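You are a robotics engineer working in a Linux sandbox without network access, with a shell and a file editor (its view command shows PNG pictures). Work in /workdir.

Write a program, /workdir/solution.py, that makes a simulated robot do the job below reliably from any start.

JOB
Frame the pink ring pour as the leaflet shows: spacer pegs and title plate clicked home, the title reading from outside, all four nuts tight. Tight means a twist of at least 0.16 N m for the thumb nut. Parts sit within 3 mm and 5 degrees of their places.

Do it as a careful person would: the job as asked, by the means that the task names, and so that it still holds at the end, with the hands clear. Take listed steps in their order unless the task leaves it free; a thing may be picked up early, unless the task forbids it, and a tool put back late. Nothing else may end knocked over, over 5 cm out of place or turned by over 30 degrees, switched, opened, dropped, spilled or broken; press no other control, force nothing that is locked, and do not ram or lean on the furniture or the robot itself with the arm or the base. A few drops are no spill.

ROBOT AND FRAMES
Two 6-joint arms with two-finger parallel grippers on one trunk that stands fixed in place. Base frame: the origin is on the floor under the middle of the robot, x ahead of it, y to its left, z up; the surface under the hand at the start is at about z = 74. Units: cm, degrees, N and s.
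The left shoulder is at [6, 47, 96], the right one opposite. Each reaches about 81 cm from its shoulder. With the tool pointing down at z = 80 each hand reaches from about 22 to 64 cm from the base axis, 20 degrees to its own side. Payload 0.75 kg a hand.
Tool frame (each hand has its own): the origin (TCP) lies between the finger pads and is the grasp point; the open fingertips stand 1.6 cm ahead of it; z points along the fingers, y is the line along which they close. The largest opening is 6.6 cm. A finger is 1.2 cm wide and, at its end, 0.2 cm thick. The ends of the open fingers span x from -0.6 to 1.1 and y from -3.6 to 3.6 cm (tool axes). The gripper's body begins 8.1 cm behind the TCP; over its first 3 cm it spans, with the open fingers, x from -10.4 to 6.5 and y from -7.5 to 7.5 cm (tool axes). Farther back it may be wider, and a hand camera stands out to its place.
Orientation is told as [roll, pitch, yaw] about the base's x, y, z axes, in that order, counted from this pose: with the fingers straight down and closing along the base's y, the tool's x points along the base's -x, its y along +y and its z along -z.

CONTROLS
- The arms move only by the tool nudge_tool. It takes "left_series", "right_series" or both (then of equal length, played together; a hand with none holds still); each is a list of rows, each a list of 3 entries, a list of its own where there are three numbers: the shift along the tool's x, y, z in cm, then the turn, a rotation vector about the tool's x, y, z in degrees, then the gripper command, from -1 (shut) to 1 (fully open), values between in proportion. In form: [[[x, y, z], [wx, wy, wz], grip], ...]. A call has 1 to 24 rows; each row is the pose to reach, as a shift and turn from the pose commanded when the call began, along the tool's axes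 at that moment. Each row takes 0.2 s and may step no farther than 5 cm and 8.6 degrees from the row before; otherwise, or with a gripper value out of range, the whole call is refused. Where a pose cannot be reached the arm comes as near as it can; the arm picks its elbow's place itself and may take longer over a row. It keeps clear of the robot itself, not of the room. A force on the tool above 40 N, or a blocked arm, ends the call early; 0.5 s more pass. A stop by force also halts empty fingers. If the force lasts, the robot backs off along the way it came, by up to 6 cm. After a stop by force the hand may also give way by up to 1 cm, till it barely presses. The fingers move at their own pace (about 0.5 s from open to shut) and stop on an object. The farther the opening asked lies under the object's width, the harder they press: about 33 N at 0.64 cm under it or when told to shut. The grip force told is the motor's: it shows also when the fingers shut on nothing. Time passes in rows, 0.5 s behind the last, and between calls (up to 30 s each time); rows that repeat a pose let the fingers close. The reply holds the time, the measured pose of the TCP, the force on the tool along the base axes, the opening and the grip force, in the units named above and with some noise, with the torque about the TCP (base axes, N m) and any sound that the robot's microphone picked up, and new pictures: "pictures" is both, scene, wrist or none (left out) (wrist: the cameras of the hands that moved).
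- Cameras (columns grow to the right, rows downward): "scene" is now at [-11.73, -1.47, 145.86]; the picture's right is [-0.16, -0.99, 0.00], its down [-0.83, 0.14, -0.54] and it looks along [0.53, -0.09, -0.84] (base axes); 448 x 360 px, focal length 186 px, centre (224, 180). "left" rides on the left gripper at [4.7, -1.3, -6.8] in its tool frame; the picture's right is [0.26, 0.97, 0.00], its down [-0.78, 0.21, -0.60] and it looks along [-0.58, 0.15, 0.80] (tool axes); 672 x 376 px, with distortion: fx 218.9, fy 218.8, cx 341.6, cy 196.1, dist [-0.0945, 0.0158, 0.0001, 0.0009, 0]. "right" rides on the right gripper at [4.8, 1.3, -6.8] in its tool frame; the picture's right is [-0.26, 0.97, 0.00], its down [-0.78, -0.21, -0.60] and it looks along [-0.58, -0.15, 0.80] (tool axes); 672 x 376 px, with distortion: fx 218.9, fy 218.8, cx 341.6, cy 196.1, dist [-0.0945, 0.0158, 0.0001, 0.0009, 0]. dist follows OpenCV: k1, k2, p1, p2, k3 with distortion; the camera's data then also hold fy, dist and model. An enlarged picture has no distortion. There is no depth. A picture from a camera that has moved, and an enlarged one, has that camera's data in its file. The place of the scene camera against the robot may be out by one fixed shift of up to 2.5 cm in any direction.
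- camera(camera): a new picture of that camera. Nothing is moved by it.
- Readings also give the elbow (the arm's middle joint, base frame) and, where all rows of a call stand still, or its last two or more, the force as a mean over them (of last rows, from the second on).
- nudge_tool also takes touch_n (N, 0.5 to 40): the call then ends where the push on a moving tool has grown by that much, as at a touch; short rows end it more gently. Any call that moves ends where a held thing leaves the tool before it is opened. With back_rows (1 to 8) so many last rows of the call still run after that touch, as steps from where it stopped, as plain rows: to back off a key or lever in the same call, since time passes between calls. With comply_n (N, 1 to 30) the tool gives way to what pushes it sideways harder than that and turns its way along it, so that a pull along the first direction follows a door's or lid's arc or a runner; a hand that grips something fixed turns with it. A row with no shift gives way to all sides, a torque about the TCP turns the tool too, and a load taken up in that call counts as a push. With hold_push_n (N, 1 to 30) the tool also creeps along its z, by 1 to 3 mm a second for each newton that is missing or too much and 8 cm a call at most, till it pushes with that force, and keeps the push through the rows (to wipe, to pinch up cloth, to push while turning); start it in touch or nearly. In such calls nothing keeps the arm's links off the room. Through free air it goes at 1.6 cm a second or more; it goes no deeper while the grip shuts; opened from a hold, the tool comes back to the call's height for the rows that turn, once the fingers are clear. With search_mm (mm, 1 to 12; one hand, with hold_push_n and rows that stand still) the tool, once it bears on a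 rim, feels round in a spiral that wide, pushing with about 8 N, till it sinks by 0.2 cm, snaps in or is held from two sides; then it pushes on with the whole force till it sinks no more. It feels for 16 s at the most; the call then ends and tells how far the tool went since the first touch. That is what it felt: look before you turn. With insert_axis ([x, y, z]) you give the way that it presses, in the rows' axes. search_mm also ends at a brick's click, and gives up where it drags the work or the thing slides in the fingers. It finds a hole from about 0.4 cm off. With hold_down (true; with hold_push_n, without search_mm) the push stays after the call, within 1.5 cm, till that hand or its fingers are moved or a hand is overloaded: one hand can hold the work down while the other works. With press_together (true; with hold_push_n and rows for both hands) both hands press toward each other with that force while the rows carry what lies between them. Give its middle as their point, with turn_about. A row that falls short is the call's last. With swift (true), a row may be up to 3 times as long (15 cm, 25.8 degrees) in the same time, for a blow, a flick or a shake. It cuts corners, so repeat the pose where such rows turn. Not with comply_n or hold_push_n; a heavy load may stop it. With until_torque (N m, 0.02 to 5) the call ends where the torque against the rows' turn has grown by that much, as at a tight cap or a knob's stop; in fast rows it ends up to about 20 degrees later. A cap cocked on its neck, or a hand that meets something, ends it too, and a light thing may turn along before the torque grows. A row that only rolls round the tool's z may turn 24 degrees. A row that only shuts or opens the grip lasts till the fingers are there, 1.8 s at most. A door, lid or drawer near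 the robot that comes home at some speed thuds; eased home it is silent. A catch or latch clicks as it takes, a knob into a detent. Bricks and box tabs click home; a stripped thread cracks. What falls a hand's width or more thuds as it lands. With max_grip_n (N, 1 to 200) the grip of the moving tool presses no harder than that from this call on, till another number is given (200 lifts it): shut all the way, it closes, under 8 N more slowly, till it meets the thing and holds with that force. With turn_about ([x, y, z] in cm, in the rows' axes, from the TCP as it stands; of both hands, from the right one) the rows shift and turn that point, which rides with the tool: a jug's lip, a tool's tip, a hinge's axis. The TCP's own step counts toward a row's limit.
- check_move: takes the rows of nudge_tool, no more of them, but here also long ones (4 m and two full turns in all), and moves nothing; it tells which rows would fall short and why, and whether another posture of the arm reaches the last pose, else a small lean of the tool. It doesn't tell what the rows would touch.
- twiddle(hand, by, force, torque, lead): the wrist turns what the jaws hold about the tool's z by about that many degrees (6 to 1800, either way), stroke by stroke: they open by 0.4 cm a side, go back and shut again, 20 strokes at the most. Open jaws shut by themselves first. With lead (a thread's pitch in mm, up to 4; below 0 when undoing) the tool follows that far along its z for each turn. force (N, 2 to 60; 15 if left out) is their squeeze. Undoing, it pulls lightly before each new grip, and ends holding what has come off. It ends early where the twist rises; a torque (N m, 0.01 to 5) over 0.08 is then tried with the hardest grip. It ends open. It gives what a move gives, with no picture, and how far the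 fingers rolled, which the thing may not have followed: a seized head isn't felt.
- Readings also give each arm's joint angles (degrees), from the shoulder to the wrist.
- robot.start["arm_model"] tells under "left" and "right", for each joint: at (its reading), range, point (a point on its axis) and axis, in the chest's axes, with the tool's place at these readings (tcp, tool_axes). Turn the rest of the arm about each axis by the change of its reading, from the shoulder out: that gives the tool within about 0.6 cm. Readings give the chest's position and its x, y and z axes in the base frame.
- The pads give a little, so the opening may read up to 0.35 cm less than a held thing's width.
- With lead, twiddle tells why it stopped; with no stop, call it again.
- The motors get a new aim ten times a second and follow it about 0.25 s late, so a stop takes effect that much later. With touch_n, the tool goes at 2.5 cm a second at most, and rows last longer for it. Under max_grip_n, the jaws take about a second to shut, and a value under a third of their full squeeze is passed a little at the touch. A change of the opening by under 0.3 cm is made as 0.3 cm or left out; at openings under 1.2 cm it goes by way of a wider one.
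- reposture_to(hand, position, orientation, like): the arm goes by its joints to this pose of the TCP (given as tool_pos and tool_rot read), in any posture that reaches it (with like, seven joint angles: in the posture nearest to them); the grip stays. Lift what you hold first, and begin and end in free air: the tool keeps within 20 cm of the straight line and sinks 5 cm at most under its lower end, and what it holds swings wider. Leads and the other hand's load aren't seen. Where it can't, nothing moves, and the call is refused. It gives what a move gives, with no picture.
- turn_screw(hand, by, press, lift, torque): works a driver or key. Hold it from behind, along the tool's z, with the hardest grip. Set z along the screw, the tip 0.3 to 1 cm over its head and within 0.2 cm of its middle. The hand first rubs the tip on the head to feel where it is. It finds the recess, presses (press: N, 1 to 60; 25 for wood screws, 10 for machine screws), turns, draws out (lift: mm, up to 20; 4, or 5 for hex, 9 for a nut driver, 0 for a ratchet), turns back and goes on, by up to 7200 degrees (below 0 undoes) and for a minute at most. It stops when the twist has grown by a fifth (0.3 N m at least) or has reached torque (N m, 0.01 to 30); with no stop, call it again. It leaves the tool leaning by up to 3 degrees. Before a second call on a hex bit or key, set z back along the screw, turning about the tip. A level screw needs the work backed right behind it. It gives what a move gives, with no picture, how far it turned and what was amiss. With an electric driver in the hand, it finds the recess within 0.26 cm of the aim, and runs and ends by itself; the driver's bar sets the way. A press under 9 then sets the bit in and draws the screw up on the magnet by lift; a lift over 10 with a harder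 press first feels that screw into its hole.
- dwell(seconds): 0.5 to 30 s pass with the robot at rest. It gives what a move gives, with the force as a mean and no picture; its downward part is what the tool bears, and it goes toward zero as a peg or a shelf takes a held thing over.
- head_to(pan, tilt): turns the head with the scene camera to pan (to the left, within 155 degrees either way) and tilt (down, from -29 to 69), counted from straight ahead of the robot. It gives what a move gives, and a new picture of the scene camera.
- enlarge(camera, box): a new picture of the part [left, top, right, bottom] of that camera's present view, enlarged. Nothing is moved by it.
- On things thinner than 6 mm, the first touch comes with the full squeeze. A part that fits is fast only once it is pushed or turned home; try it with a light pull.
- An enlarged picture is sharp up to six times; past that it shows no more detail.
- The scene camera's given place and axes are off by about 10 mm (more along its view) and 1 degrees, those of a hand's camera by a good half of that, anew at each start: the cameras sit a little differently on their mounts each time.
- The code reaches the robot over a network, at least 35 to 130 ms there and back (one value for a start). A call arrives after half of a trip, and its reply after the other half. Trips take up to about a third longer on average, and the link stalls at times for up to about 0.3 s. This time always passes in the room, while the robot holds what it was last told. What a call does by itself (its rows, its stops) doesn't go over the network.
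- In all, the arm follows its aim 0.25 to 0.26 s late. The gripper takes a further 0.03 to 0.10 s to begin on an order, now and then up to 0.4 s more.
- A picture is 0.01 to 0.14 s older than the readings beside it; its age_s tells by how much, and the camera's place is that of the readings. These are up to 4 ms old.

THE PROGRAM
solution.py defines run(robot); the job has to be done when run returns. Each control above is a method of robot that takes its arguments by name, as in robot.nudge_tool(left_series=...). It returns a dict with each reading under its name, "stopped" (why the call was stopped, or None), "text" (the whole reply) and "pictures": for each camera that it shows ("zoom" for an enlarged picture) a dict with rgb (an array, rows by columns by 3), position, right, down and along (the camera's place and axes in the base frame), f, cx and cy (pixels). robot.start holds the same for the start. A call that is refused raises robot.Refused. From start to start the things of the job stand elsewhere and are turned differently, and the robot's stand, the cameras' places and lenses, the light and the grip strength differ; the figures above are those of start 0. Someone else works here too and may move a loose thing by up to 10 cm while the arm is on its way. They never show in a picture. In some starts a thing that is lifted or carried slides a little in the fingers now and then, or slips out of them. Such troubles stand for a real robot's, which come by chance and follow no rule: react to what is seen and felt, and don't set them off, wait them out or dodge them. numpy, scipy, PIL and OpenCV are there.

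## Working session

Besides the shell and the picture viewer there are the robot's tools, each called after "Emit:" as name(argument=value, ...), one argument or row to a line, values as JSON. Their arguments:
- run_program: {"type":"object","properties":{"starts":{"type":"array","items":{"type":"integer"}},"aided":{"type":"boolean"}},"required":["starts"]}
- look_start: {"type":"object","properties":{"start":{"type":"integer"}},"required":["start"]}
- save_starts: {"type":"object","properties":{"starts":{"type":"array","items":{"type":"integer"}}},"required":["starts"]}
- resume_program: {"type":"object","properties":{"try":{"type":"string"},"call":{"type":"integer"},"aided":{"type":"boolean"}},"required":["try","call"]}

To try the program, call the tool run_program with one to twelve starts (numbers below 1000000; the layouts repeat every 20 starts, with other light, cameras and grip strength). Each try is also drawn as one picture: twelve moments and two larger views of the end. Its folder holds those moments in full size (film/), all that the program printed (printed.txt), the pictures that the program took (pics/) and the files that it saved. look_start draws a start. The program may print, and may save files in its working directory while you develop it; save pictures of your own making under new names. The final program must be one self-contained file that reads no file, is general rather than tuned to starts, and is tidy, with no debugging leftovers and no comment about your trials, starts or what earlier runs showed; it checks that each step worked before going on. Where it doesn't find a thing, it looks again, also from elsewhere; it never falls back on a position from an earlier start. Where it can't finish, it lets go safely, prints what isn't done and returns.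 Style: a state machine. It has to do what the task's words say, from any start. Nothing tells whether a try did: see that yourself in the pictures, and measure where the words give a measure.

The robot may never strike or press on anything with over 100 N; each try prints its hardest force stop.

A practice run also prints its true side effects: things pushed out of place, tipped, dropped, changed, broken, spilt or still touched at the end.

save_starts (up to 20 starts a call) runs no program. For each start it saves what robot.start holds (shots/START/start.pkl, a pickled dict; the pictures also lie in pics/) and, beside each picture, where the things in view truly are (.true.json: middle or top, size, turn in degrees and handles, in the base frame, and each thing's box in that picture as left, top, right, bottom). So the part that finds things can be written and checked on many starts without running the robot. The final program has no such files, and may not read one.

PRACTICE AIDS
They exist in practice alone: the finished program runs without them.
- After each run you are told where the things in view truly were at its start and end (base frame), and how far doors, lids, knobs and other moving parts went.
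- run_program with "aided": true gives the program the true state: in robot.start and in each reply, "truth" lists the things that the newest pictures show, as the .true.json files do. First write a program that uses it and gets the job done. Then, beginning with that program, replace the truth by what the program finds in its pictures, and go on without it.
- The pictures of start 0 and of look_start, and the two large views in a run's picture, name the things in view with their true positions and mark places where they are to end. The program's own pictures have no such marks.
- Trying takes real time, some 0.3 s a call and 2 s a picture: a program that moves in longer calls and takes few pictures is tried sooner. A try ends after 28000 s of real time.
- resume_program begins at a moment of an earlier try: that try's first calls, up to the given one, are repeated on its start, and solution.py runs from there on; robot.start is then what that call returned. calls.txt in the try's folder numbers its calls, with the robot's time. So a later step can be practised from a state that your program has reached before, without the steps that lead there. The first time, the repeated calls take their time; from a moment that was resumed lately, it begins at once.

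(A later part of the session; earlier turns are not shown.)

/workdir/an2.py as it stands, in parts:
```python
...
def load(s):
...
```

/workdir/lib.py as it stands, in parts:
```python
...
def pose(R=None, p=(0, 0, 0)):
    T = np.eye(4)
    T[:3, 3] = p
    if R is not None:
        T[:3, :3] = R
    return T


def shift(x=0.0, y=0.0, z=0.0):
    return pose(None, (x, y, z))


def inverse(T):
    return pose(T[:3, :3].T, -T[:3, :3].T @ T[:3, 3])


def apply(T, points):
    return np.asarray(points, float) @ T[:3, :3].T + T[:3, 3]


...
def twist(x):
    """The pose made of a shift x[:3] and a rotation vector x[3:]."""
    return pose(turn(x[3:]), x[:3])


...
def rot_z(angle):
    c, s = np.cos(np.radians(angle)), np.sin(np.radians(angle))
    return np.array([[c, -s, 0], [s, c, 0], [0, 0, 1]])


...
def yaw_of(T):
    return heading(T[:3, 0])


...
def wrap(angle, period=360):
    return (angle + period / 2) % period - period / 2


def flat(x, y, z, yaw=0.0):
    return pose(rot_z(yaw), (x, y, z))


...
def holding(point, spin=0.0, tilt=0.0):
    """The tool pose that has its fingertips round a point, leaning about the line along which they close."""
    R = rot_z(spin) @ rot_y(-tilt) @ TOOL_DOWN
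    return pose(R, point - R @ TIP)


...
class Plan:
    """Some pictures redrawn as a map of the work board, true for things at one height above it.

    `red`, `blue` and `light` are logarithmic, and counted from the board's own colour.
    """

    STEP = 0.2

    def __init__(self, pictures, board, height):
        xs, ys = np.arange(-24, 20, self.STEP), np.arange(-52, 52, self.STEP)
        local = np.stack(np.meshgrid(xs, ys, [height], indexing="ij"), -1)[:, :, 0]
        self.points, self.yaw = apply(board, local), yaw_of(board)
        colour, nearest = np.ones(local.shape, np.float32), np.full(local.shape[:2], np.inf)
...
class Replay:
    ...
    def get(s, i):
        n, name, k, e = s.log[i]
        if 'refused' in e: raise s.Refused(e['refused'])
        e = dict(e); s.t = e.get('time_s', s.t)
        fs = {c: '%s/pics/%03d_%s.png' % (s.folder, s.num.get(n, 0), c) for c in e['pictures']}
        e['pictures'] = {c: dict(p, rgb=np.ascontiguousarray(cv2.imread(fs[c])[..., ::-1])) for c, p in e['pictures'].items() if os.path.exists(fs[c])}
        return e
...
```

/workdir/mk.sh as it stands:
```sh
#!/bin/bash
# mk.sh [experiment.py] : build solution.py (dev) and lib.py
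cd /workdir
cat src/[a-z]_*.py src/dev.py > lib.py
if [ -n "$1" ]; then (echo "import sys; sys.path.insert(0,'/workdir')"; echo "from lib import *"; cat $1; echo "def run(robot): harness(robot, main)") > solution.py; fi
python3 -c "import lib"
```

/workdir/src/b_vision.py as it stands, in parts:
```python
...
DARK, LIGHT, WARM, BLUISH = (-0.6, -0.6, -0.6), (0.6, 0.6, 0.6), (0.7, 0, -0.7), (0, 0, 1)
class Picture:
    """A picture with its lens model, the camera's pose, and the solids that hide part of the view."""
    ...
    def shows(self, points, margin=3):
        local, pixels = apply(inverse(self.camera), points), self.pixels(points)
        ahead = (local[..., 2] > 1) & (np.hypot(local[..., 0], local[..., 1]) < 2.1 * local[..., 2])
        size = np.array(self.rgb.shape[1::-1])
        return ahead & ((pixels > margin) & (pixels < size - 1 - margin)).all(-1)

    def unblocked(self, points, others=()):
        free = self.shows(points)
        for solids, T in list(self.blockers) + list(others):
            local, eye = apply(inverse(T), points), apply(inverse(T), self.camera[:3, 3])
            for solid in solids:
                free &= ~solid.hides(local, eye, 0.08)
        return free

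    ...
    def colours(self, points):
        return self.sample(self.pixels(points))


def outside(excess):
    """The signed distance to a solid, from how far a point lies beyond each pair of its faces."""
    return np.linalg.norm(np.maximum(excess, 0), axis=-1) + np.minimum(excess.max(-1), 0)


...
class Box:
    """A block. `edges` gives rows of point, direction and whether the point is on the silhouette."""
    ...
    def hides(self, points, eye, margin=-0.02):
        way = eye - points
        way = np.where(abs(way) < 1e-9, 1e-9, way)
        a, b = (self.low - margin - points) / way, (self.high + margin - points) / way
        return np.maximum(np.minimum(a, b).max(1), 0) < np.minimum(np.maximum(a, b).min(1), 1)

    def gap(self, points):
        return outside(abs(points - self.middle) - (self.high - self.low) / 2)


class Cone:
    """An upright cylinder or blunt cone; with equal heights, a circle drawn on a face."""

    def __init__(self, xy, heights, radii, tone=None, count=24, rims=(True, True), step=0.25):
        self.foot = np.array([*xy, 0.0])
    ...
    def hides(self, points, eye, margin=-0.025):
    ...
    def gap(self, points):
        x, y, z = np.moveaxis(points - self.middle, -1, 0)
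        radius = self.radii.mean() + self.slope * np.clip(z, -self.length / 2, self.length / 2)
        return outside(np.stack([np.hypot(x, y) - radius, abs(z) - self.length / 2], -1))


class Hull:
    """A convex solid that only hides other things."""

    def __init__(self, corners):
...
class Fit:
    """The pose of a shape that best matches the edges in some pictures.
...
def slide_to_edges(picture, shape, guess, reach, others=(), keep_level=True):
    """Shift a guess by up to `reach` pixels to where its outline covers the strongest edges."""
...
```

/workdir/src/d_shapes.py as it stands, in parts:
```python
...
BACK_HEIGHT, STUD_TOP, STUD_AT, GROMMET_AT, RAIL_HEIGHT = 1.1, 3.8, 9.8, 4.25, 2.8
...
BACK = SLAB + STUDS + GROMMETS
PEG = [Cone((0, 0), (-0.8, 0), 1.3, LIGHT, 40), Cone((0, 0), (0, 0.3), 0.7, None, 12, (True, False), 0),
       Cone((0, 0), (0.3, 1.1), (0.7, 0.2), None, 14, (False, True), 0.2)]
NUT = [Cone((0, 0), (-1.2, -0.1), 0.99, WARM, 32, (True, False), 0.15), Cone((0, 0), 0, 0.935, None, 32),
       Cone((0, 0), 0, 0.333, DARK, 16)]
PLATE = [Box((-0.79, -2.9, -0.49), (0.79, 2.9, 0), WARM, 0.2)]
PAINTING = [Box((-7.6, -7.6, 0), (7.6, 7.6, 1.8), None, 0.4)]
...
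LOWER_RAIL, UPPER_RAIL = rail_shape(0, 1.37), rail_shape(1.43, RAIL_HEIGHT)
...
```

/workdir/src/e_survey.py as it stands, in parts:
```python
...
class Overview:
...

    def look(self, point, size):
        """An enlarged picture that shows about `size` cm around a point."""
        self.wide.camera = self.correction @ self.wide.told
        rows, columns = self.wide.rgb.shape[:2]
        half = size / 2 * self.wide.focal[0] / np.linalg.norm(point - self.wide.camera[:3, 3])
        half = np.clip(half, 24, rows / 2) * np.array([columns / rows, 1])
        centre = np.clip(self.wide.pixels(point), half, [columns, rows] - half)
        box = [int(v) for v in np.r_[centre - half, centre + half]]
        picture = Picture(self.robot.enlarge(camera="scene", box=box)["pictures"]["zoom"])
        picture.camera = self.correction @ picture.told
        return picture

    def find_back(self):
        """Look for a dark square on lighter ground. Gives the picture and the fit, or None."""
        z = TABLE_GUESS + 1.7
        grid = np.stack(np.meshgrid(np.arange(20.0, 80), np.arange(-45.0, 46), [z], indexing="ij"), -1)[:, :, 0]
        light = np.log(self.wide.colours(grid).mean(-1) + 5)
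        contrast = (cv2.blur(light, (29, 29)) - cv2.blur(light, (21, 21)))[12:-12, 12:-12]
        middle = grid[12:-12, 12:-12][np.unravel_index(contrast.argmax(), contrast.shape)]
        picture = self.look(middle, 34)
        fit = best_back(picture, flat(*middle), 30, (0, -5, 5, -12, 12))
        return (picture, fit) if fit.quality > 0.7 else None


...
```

View /workdir/v/a.png

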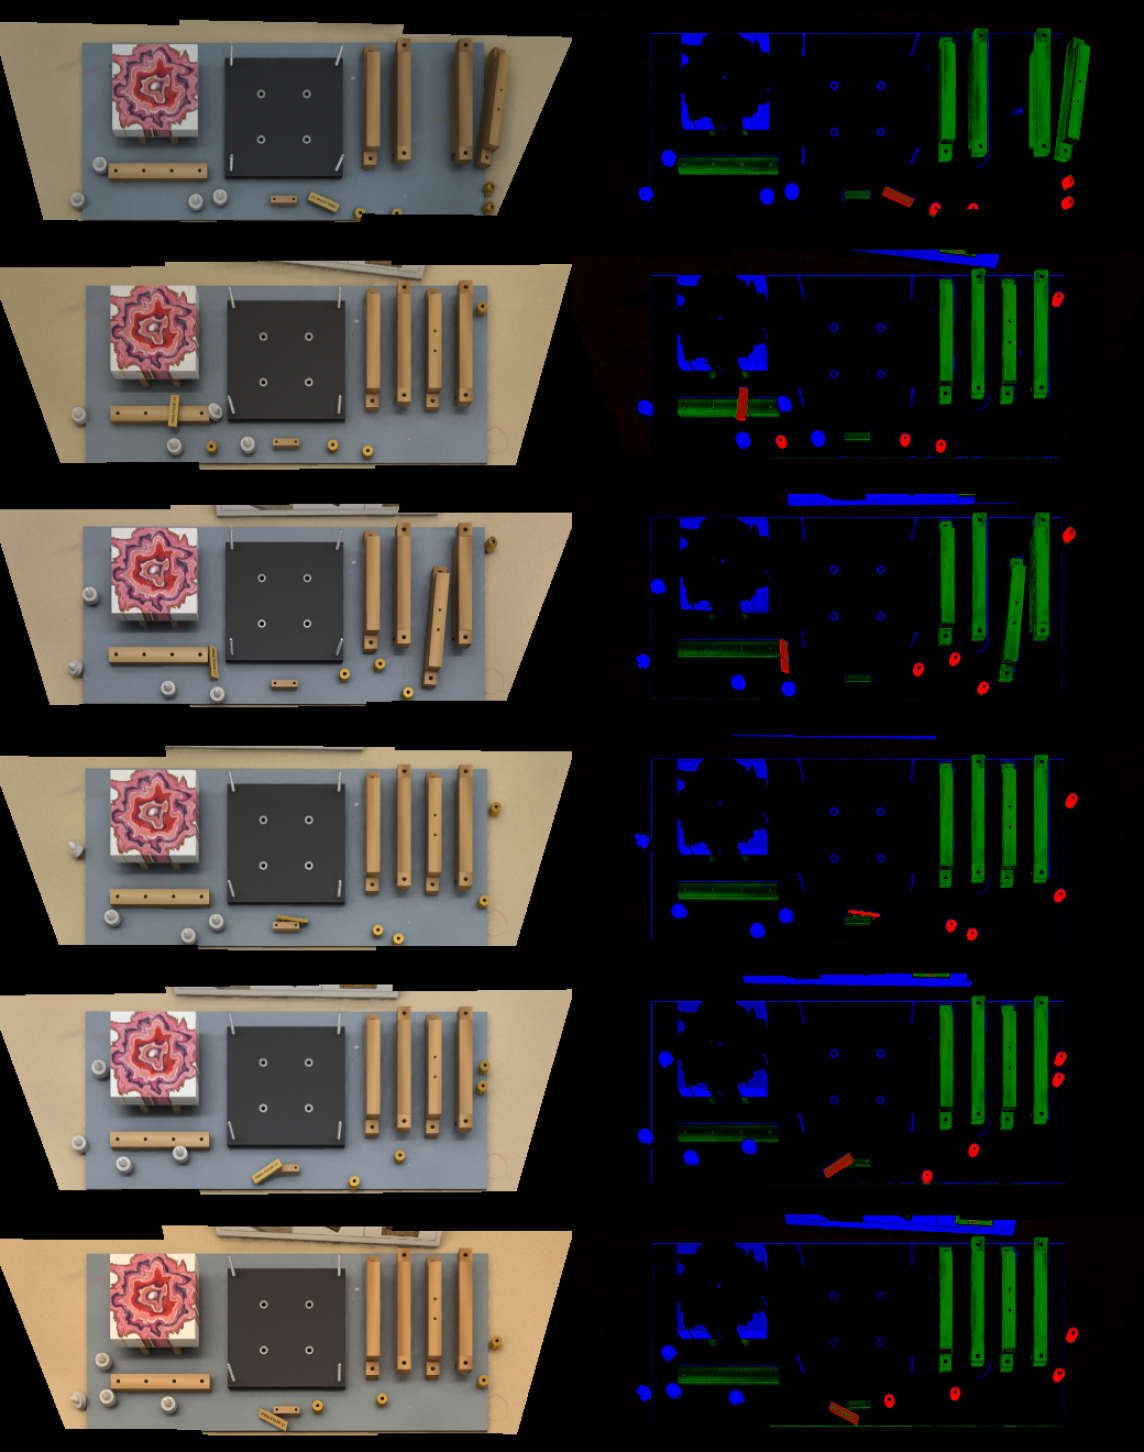

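```bash
cd /workdir; python3 - <<'E'
s=open('src/b_vision.py').read()
s=s.replace('''    def gap(self, points):
        return outside(abs(points - self.middle) - (self.high - self.low) / 2)
''','''    def gap(self, points):
        return outside(abs(points - self.middle) - (self.high - self.low) / 2)

    def placed(self, T):
        """This block, shifted and turned by quarter turns."""
        corners = apply(T, [self.low, self.high])
        return Box(corners.min(0), corners.max(0), self.tone, self.step, self.creases)
''',1)
s=s.replace('''        return outside(np.stack([np.hypot(x, y) - radius, abs(z) - self.length / 2], -1))
''','''        return outside(np.stack([np.hypot(x, y) - radius, abs(z) - self.length / 2], -1))

    def placed(self, T):
        return Cone(apply(T, self.foot)[:2], self.heights + T[2, 3], self.radii, self.tone, len(self.spokes),
                    self.rims, self.step)
''',1)
open('src/b_vision.py','w').write(s)

s=open('src/e_survey.py').read()
a=s.index('    def look(self, point, size):'); b=s.index('    def find_back')
s=s[:a]+'''    def look(self, T, low, high):
        """An enlarged picture of a level patch, given by its corners in the axes of T."""
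        self.wide.camera = self.correction @ self.wide.told
        pixels = self.wide.pixels(apply(T, [(x, y, 0) for x in (low[0], high[0]) for y in (low[1], high[1])]))
        box = np.clip([pixels.min(0), pixels.max(0) + 1], 0, self.wide.rgb.shape[1::-1]).astype(int).ravel()
        picture = Picture(self.robot.enlarge(camera="scene", box=box.tolist())["pictures"]["zoom"])
        picture.camera = self.correction @ picture.told
        return picture

'''+s[b:]
s=s.replace("picture = self.look(middle, 34)","picture = self.look(flat(*middle), (-18, -18), (20, 18))")
open('src/e_survey.py','w').write(s)
E
cat >> src/d_shapes.py <<'E'
# The work board, about the middle of the frame's place on it: its top, the racks for the small parts, the bars
# that carry the picture, the table, and the room that the leaflet behind it takes up.
BOARD = [Box((-18.5, -38, -0.6), (15, 38, 0), None, 1.0, False)]
RACKS = [Box((-11.5, 14.3, 0), (-8.9, 32.7, 0.9), WARM), Box((-16.2, -2.6, 0), (-14.8, 2.6, 0.7), WARM)]
BARS = [Box((-4.2, y - 0.6, 0), (10, y + 0.6, 2.4), WARM) for y in (20.5, 26.5)]
TABLE = [Box((-20, -90, -5), (60, 90, -0.6))]
LEAFLET = [Box((17 + 0.7 * z, -45, z), (60, 45, z + 3)) for z in range(0, 24, 3)]


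class Kind:
    """A sort of part: its looks, how it may lie, and how the fingers may hold it.

    `rest` is the height of its origin when it stands on level ground, `turns` are the turns that leave it
    unchanged, and each hold is a cost, the width between the fingers and a tool pose in the part's axes.
    """

    def __init__(self, name, shape, size, rest, turns, tilts, holds):
        self.name, self.shape, self.size, self.rest, self.holds = name, shape, size, rest, holds
        self.turns = [flat(0, 0, 0, angle) for angle in turns]
        self.tilts = [np.eye(4)] + [twist([0, 0, 0, *tilt]) for tilt in tilts]


def all_round(angle):
    return [rot_z(azimuth) @ [angle, 0, 0] for azimuth in range(0, 360, 60)]


def rail_kind(name, shape):
    holds = [(abs(tilt) / 10 + (abs(x) / 4.5) ** 2, 2.4, holding((x, 0, 1.4), 0, tilt))
             for x in (-6, -4.5, -2.5, 0, 2.5, 4.5, 6) for tilt in (-25, -12, 0, 12, 25)]
    return Kind(name, shape, 24, 0, (0, 180), [], holds)


ANY_TURN = range(0, 360, 15)
PEGS = Kind("spacer peg", PEG, 5, 1.5, ANY_TURN, all_round(33),
            [((tilt / 16) ** 2, 2.6, holding((0, 0, abs(tilt) / 200 - 0.62), 0, tilt)) for tilt in range(-32, 33, 8)])
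NUTS = Kind("thumb nut", NUT, 4, 1.2, ANY_TURN, all_round(25),
            [((tilt / 16) ** 2, 2.0, holding((0, 0, abs(tilt) / 200 - 0.85), 0, tilt)) for tilt in range(-32, 33, 8)])
PLATES = Kind("title plate", PLATE, 8, 1.1, (0,), [(0, roll, 0) for roll in (-55, -30, 30, 55)], [])
DRILLED_RAILS, LOWER_RAILS = rail_kind("drilled rail", LOWER_RAIL), rail_kind("lower rail", LOWER_RAIL)
UPPER_RAILS = rail_kind("upper rail", UPPER_RAIL)
PAINTINGS = Kind("picture", PAINTING, 20, 0, (0,), [], [])


class Thing:
    def __init__(self, kind, T):
        self.kind, self.pose = kind, T

    def solid(self):
        return self.kind.shape, self.pose


E
cat > src/f_finding.py <<'E'
# ---------------------------------------------------------------------------- finding the parts

class Map:
    """Some pictures redrawn as a map of the work board, true for things at one height above it.

    `red`, `blue` and `light` are logarithmic, and counted from the board's own colour.
    """

    STEP = 0.2

    def __init__(self, pictures, board, height, others):
        xs, ys = np.arange(-23, 20, self.STEP), np.arange(-52, 52, self.STEP)
        local = np.stack(np.meshgrid(xs, ys, [height], indexing="ij"), -1)[:, :, 0]
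        self.points, self.yaw = apply(board, local), yaw_of(board)
        colour, nearest = np.ones(local.shape, np.float32), np.full(local.shape[:2], np.inf)
        for picture in pictures:
            off_centre = abs(picture.pixels(self.points) / picture.rgb.shape[1::-1] - 0.5).max(-1)
            better = picture.shows(self.points) & (off_centre < nearest)
            better[better] = picture.unblocked(self.points[better], others, 0.3)
            colour[better], nearest[better] = picture.colours(self.points)[better], off_centre[better]
        self.seen, logs = nearest < np.inf, np.log(colour + 3)
        layers = np.stack([logs[..., 0] - logs[..., 1], logs[..., 2] - logs[..., 1], logs[..., 1]], -1)
        ground = layers[self.seen & (abs(local[..., 0] + 2) < 15) & (abs(local[..., 1]) < 37)]
        if len(ground) > 100:
            ground = ground[ground[:, 2] > np.percentile(ground[:, 2], 90) - 0.8]
            blueness = ground[:, 1] - ground[:, 0]
            layers -= np.median(ground[blueness >= np.percentile(blueness, 65)], 0)
        self.red, self.blue, self.light = np.moveaxis(layers, -1, 0)

    def like(self, red, blue, spread):
        return np.exp(-((self.red - red) ** 2 + (self.blue - blue) ** 2) / spread ** 2) * self.seen

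    def brass(self):
        return np.clip(-self.blue - 1.5 * self.red, 0, 0.4) / 0.4 * (self.red > 0.12) * (self.light > -1) * self.seen

    def patches(self, field, length, width, least, rim=0.0, clear=0.8):
        """The poses of patches of this size that a field fills, best first. What lies round them counts against."""
        span = np.arange(-length / 2 - 2, length / 2 + 2.1, self.STEP)
        xs, ys = np.meshgrid(span - span.mean(), span - span.mean(), indexing="ij")
        angles, scores = [0] if length == width else np.arange(-90, 90, 60 / length), []

        def off_axis(x, y, angle):
            along, across = np.tensordot(rot_z(-angle)[:2, :2], [x, y], 1)
            return np.hypot(np.maximum(abs(along) - (length - width) / 2, 0), across) - width / 2

        for angle in angles:
            off = off_axis(xs, ys, angle)
            inner, outer = off <= 0, abs(off - clear - 0.4) < 0.4
            kernel = inner / inner.sum() - rim * outer / outer.sum()
            scores.append(cv2.filter2D(field.astype(np.float32), -1, kernel, borderType=cv2.BORDER_CONSTANT))
        best, score, found = np.argmax(scores, 0), np.max(scores, 0), []
        while score.max() > least and len(found) < 8:
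            place = np.unravel_index(score.argmax(), score.shape)
            point, yaw = self.points[place], angles[best[place]] + self.yaw
            found.append(flat(*point, yaw))
            x, y, _ = np.moveaxis(self.points - point, -1, 0)
            score[off_axis(x, y, yaw) < 0.7 * width] = 0
        return found

    def small_things(self):
        """Pegs, nuts and the plate, each where it would be if it stood upright on the board."""
        brass = self.brass()
        nuts = self.patches((brass > 0.75) * 1.0, 1.8, 1.8, 0.42, 1.5)
        for T in nuts:
            brass[np.linalg.norm(self.points - T[:3, 3], axis=-1) < 1.7] = 0
        plates = self.patches(np.minimum(brass / 0.45, 1), 5.4, 1.2, 0.25, 0.7)[:1]
        pegs = self.patches(self.like(0.1, -0.1, 0.075) * (self.light > -0.4), 2.2, 2.2, 0.4, 1.0)
        return [Thing(kind, shift(z=kind.rest - 1) @ T) for kind, found in ((PEGS, pegs), (NUTS, nuts), (PLATES, plates))
                for T in found]


def find_painting(pictures, board, others):
    chart = Map(pictures, board, 4.2, others)
    pink = (chart.red + 0.6 * chart.blue > 0.27) * chart.seen
    fits = []
    for T in chart.patches(pink, 15, 15, 0.3)[:1]:
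        picture = facing(pictures, T)
        for yaw in (0, -8, 8, -18, 18, -30, 30):
            guess = slide_to_edges(picture, PAINTING, T @ flat(0, 0, -1.8, yaw), 24, others)
            fits.append(Fit([picture], PAINTING, guess, (2, 2, 0.1, 0.5, 0.5, 8), others=others))
    best = max(fits, key=lambda fit: fit.quality, default=None)
    return [Thing(PAINTINGS, best.pose)] if best and best.quality > 0.45 else []


def find_rails(pictures, board, others):
    chart, rails = Map(pictures, board, RAIL_HEIGHT, others), []
    for T in chart.patches(chart.like(0.32, -0.48, 0.11), 19, 2.2, 0.45, 0.2, 1.4):
        picture, fits = facing(pictures, T), []
        for shape in (LOWER_RAIL, UPPER_RAIL):
            for along in (-1.5, 1.5):
                guess = slide_to_edges(picture, shape, T @ shift(along, 0, -RAIL_HEIGHT), 12, others)
                fits.append((Fit([picture], shape, guess, (2, 2, 0.15, 4, 0.5, 4), (6, 4, 3, 2), others), shape))
        fit, shape = max(fits, key=lambda pair: pair[0].quality)
        if fit.quality > 0.45 and all(abs(apply(inverse(rail.pose), fit.pose[:3, 3])[1]) > 2 for rail in rails):
            kind = UPPER_RAILS if shape is UPPER_RAIL else DRILLED_RAILS if is_drilled(picture, fit.pose) else LOWER_RAILS
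            rails.append(Thing(kind, fit.pose))
            rails[-1].q = [round(f.quality, 2) for f, _ in fits]
    return rails


def is_drilled(picture, T):
    """Whether a rail has the plate's two dark holes in its top."""
    patch = np.stack(np.meshgrid(np.linspace(-0.7, 0.7, 15), np.linspace(-0.7, 0.7, 15), [RAIL_HEIGHT]), -1)[:, :, 0]
    lights = [picture.colours(apply(T, patch + [x, 0, 0])).mean(-1) for x in (-1.8, 1.8)]
    return all(light.min() < 0.72 * np.median(light) for light in lights)


def facing(pictures, T):
    """The picture that has a place nearest its middle."""
    return min(pictures, key=lambda picture: abs(picture.pixels(T[:3, 3]) / picture.rgb.shape[1::-1] - 0.5).max())


E
python3 - <<'E'
s=open('/workdir/src/b_vision.py').read()
s=s.replace("def unblocked(self, points, others=()):","def unblocked(self, points, others=(), margin=0.08):").replace("free &= ~solid.hides(local, eye, 0.08)","free &= ~solid.hides(local, eye, margin)")
open('/workdir/src/b_vision.py','w').write(s)
E
./mk.sh; cat > an3.py <<'E'
from an2 import *
for s in range(20):
    back,pics,things=load(s); t=time.time()
    board=back@shift(z=-1.1); others=[(BACK,back)]
    pa=find_painting(pics,board,others); others+=[x.solid() for x in pa]
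    ra=find_rails(pics,board,others+[(RACKS,board)]); others+=[x.solid() for x in ra]
    sm=Map(pics,board,1.0,others).small_things()
    out=[];left=[x for x in things if x[0] in('spacer peg','thumb nut','title plate','drilled rail','plain rail','pink ring pour')]
    for f in pa+ra+sm:
        name={'picture':'pink ring pour','lower rail':'plain rail','upper rail':'plain rail'}.get(f.kind.name,f.kind.name)
        c=[x for x in left if x[0]==name and np.linalg.norm(x[1][:2]-f.pose[:2,3])<2 and (name!='plain rail' or (x[3]>90)==(f.kind is UPPER_RAILS))]
        if not c: out.append('EXTRA %s %s %s'%(f.kind.name,apply(inverse(back),f.pose[:3,3]),getattr(f,'q',''))); continue
        left=[x for x in left if x is not c[0]]; d=np.linalg.norm(c[0][1][:2]-f.pose[:2,3]); dy=wrap(yaw_of(f.pose)-c[0][2],180 if 'pink' not in name else 90)
        if d>0.7 or (f.kind not in(PEGS,NUTS) and abs(dy)>4): out.append('%s off %.1f %.0f'%(name,d,dy))
    print(s,'%.1fs'%(time.time()-t),out,['MISSED %s %s'%(x[0],apply(inverse(back),x[1])) for x in left], [max(r.q) for r in ra])
E
python3 an3.py
```

```text
0 1.7s ['spacer peg off 0.8 83', 'thumb nut off 1.3 65', 'thumb nut off 1.1 -19'] [] [np.float64(0.94), np.float64(0.91), np.float64(0.89), np.float64(0.9)]
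1 1.7s ['EXTRA spacer peg [ 17.4 -15.4   0.4] '] [] [np.float64(0.92), np.float64(0.91), np.float64(0.94), np.float64(0.9)]
2 1.7s ['spacer peg off 0.8 52', 'thumb nut off 1.4 -7', 'thumb nut off 1.3 -53', 'title plate off 0.5 -6'] [] [np.float64(0.93), np.float64(0.93), np.float64(0.91), np.float64(0.92)]
3 1.7s ['thumb nut off 0.8 -5'] [] [np.float64(0.92), np.float64(0.94), np.float64(0.93), np.float64(0.92)]
4 1.7s ['spacer peg off 1.1 22', 'spacer peg off 1.4 61', 'spacer peg off 1.1 -57', 'spacer peg off 1.2 -28', 'EXTRA spacer peg [ 16.8 -20.8   0.4] ', 'thumb nut off 1.1 -89', 'thumb nut off 1.7 -79'] [] [np.float64(0.93), np.float64(0.95), np.float64(0.79), np.float64(0.94)]
5 1.8s ['EXTRA lower rail [-10.82  21.55  -1.04] [np.float64(0.44), np.float64(0.6), np.float64(0.49), np.float64(0.53)]', 'EXTRA spacer peg [ 16.8 -23.8   0.4] ', 'EXTRA spacer peg [ 17.6 -13.6   0.4] ', 'EXTRA spacer peg [ 16.8 -18.4   0.4] ', 'EXTRA spacer peg [ 17.8 -10.8   0.4] ', 'EXTRA spacer peg [ 16.2 -21.2   0.4] ', 'thumb nut off 0.9 85', 'EXTRA title plate [-7.2 20.8  0. ] '] ['MISSED spacer peg [-9.79 13.14  0.1 ]', 'MISSED title plate [-10.03  20.64   0.  ]'] [np.float64(0.92), np.float64(0.93), np.float64(0.93), np.float64(0.91), np.float64(0.6)]
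6 1.8s ['spacer peg off 0.7 90', 'EXTRA spacer peg [16.8 27.   0.4] ', 'EXTRA spacer peg [17.8 13.   0.4] ', 'EXTRA spacer peg [17.  24.2  0.4] ', 'EXTRA spacer peg [17.8 10.2  0.4] ', 'thumb nut off 1.3 -44', 'thumb nut off 1.3 -20', 'title plate off 0.3 -7'] [] [np.float64(0.93), np.float64(0.95), np.float64(0.93), np.float64(0.92)]
7 1.7s ['spacer peg off 0.7 15', 'spacer peg off 0.9 -14', 'EXTRA spacer peg [16.  14.4  0.4] ', 'EXTRA spacer peg [16.  10.8  0.4] ', 'EXTRA spacer peg [16.   8.   0.4] ', 'EXTRA spacer peg [16.2  0.2  0.4] ', 'thumb nut off 0.7 74', 'title plate off 0.4 -6'] [] [np.float64(0.92), np.float64(0.91), np.float64(0.95), np.float64(0.93)]
8 1.4s ['spacer peg off 0.9 66', 'spacer peg off 0.9 41', 'spacer peg off 0.9 75', 'EXTRA spacer peg [17.  20.8  0.4] ', 'thumb nut off 0.7 -0'] [] [np.float64(0.9), np.float64(0.92), np.float64(0.92), np.float64(0.94)]
9 1.6s ['EXTRA spacer peg [17.2 11.6  0.4] ', 'EXTRA spacer peg [17.2 -2.6  0.4] ', 'EXTRA spacer peg [17.2  7.2  0.4] ', 'EXTRA spacer peg [17.2 -7.6  0.4] ', 'thumb nut off 1.1 7', 'title plate off 0.5 -5'] [] [np.float64(0.93), np.float64(0.93), np.float64(0.94), np.float64(0.94)]
10 1.7s ['spacer peg off 0.7 -17', 'spacer peg off 0.7 57', 'EXTRA spacer peg [16.8 -8.4  0.4] ', 'thumb nut off 0.8 -75', 'title plate off 0.2 -4'] [] [np.float64(0.94), np.float64(0.9), np.float64(0.92), np.float64(0.92)]
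11 1.7s ['EXTRA spacer peg [16.8 21.4  0.4] '] [] [np.float64(0.92), np.float64(0.94), np.float64(0.92), np.float64(0.93)]
12 1.8s ['EXTRA upper rail [-10.38  20.89  -1.07] [np.float64(0.46), np.float64(0.36), np.float64(0.56), np.float64(0.59)]', 'spacer peg off 0.7 55', 'thumb nut off 1.0 41'] [] [np.float64(0.92), np.float64(0.92), np.float64(0.95), np.float64(0.94), np.float64(0.59)]
13 1.7s ['EXTRA spacer peg [17.  22.   0.4] ', 'thumb nut off 0.8 5', 'title plate off 0.3 -6'] [] [np.float64(0.93), np.float64(0.94), np.float64(0.95), np.float64(0.9)]
14 1.7s ['spacer peg off 0.8 58', 'thumb nut off 1.7 -25', 'thumb nut off 0.7 1', 'title plate off 0.1 -6'] [] [np.float64(0.93), np.float64(0.92), np.float64(0.94), np.float64(0.88)]
15 1.7s ['EXTRA spacer peg [ 17.8 -18.8   0.4] ', 'EXTRA spacer peg [17.8  5.6  0.4] ', 'EXTRA spacer peg [17.8 -8.6  0.4] ', 'EXTRA spacer peg [17.8  0.8  0.4] ', 'title plate off 0.2 7'] [] [np.float64(0.91), np.float64(0.93), np.float64(0.92), np.float64(0.89)]
16 1.7s ['spacer peg off 0.9 -90', 'spacer peg off 0.9 -50', 'spacer peg off 0.7 -84', 'spacer peg off 0.9 21', 'EXTRA spacer peg [ 17.  -20.    0.4] ', 'thumb nut off 1.0 53'] [] [np.float64(0.93), np.float64(0.77), np.float64(0.96), np.float64(0.94)]
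17 1.7s ['spacer peg off 1.0 55', 'spacer peg off 1.0 81', 'spacer peg off 1.0 53', 'spacer peg off 0.8 89', 'EXTRA spacer peg [ 17.  -19.8   0.4] ', 'EXTRA spacer peg [ 17.  -17.    0.4] ', 'EXTRA spacer peg [ 17.  -13.    0.4] ', 'EXTRA spacer peg [ 17.2 -10.2   0.4] ', 'thumb nut off 0.9 -41'] [] [np.float64(0.91), np.float64(0.92), np.float64(0.95), np.float64(0.91)]
18 1.7s ['EXTRA spacer peg [ 17.  -26.8   0.4] ', 'EXTRA spacer peg [18.2 12.   0.4] ', 'EXTRA spacer peg [17.8 -2.2  0.4] ', 'EXTRA spacer peg [18.2  7.6  0.4] ', 'thumb nut off 1.2 -45'] [] [np.float64(0.91), np.float64(0.92), np.float64(0.94), np.float64(0.84)]
19 1.7s ['thumb nut off 0.8 76'] [] [np.float64(0.93), np.float64(0.93), np.float64(0.92), np.float64(0.94)]
```

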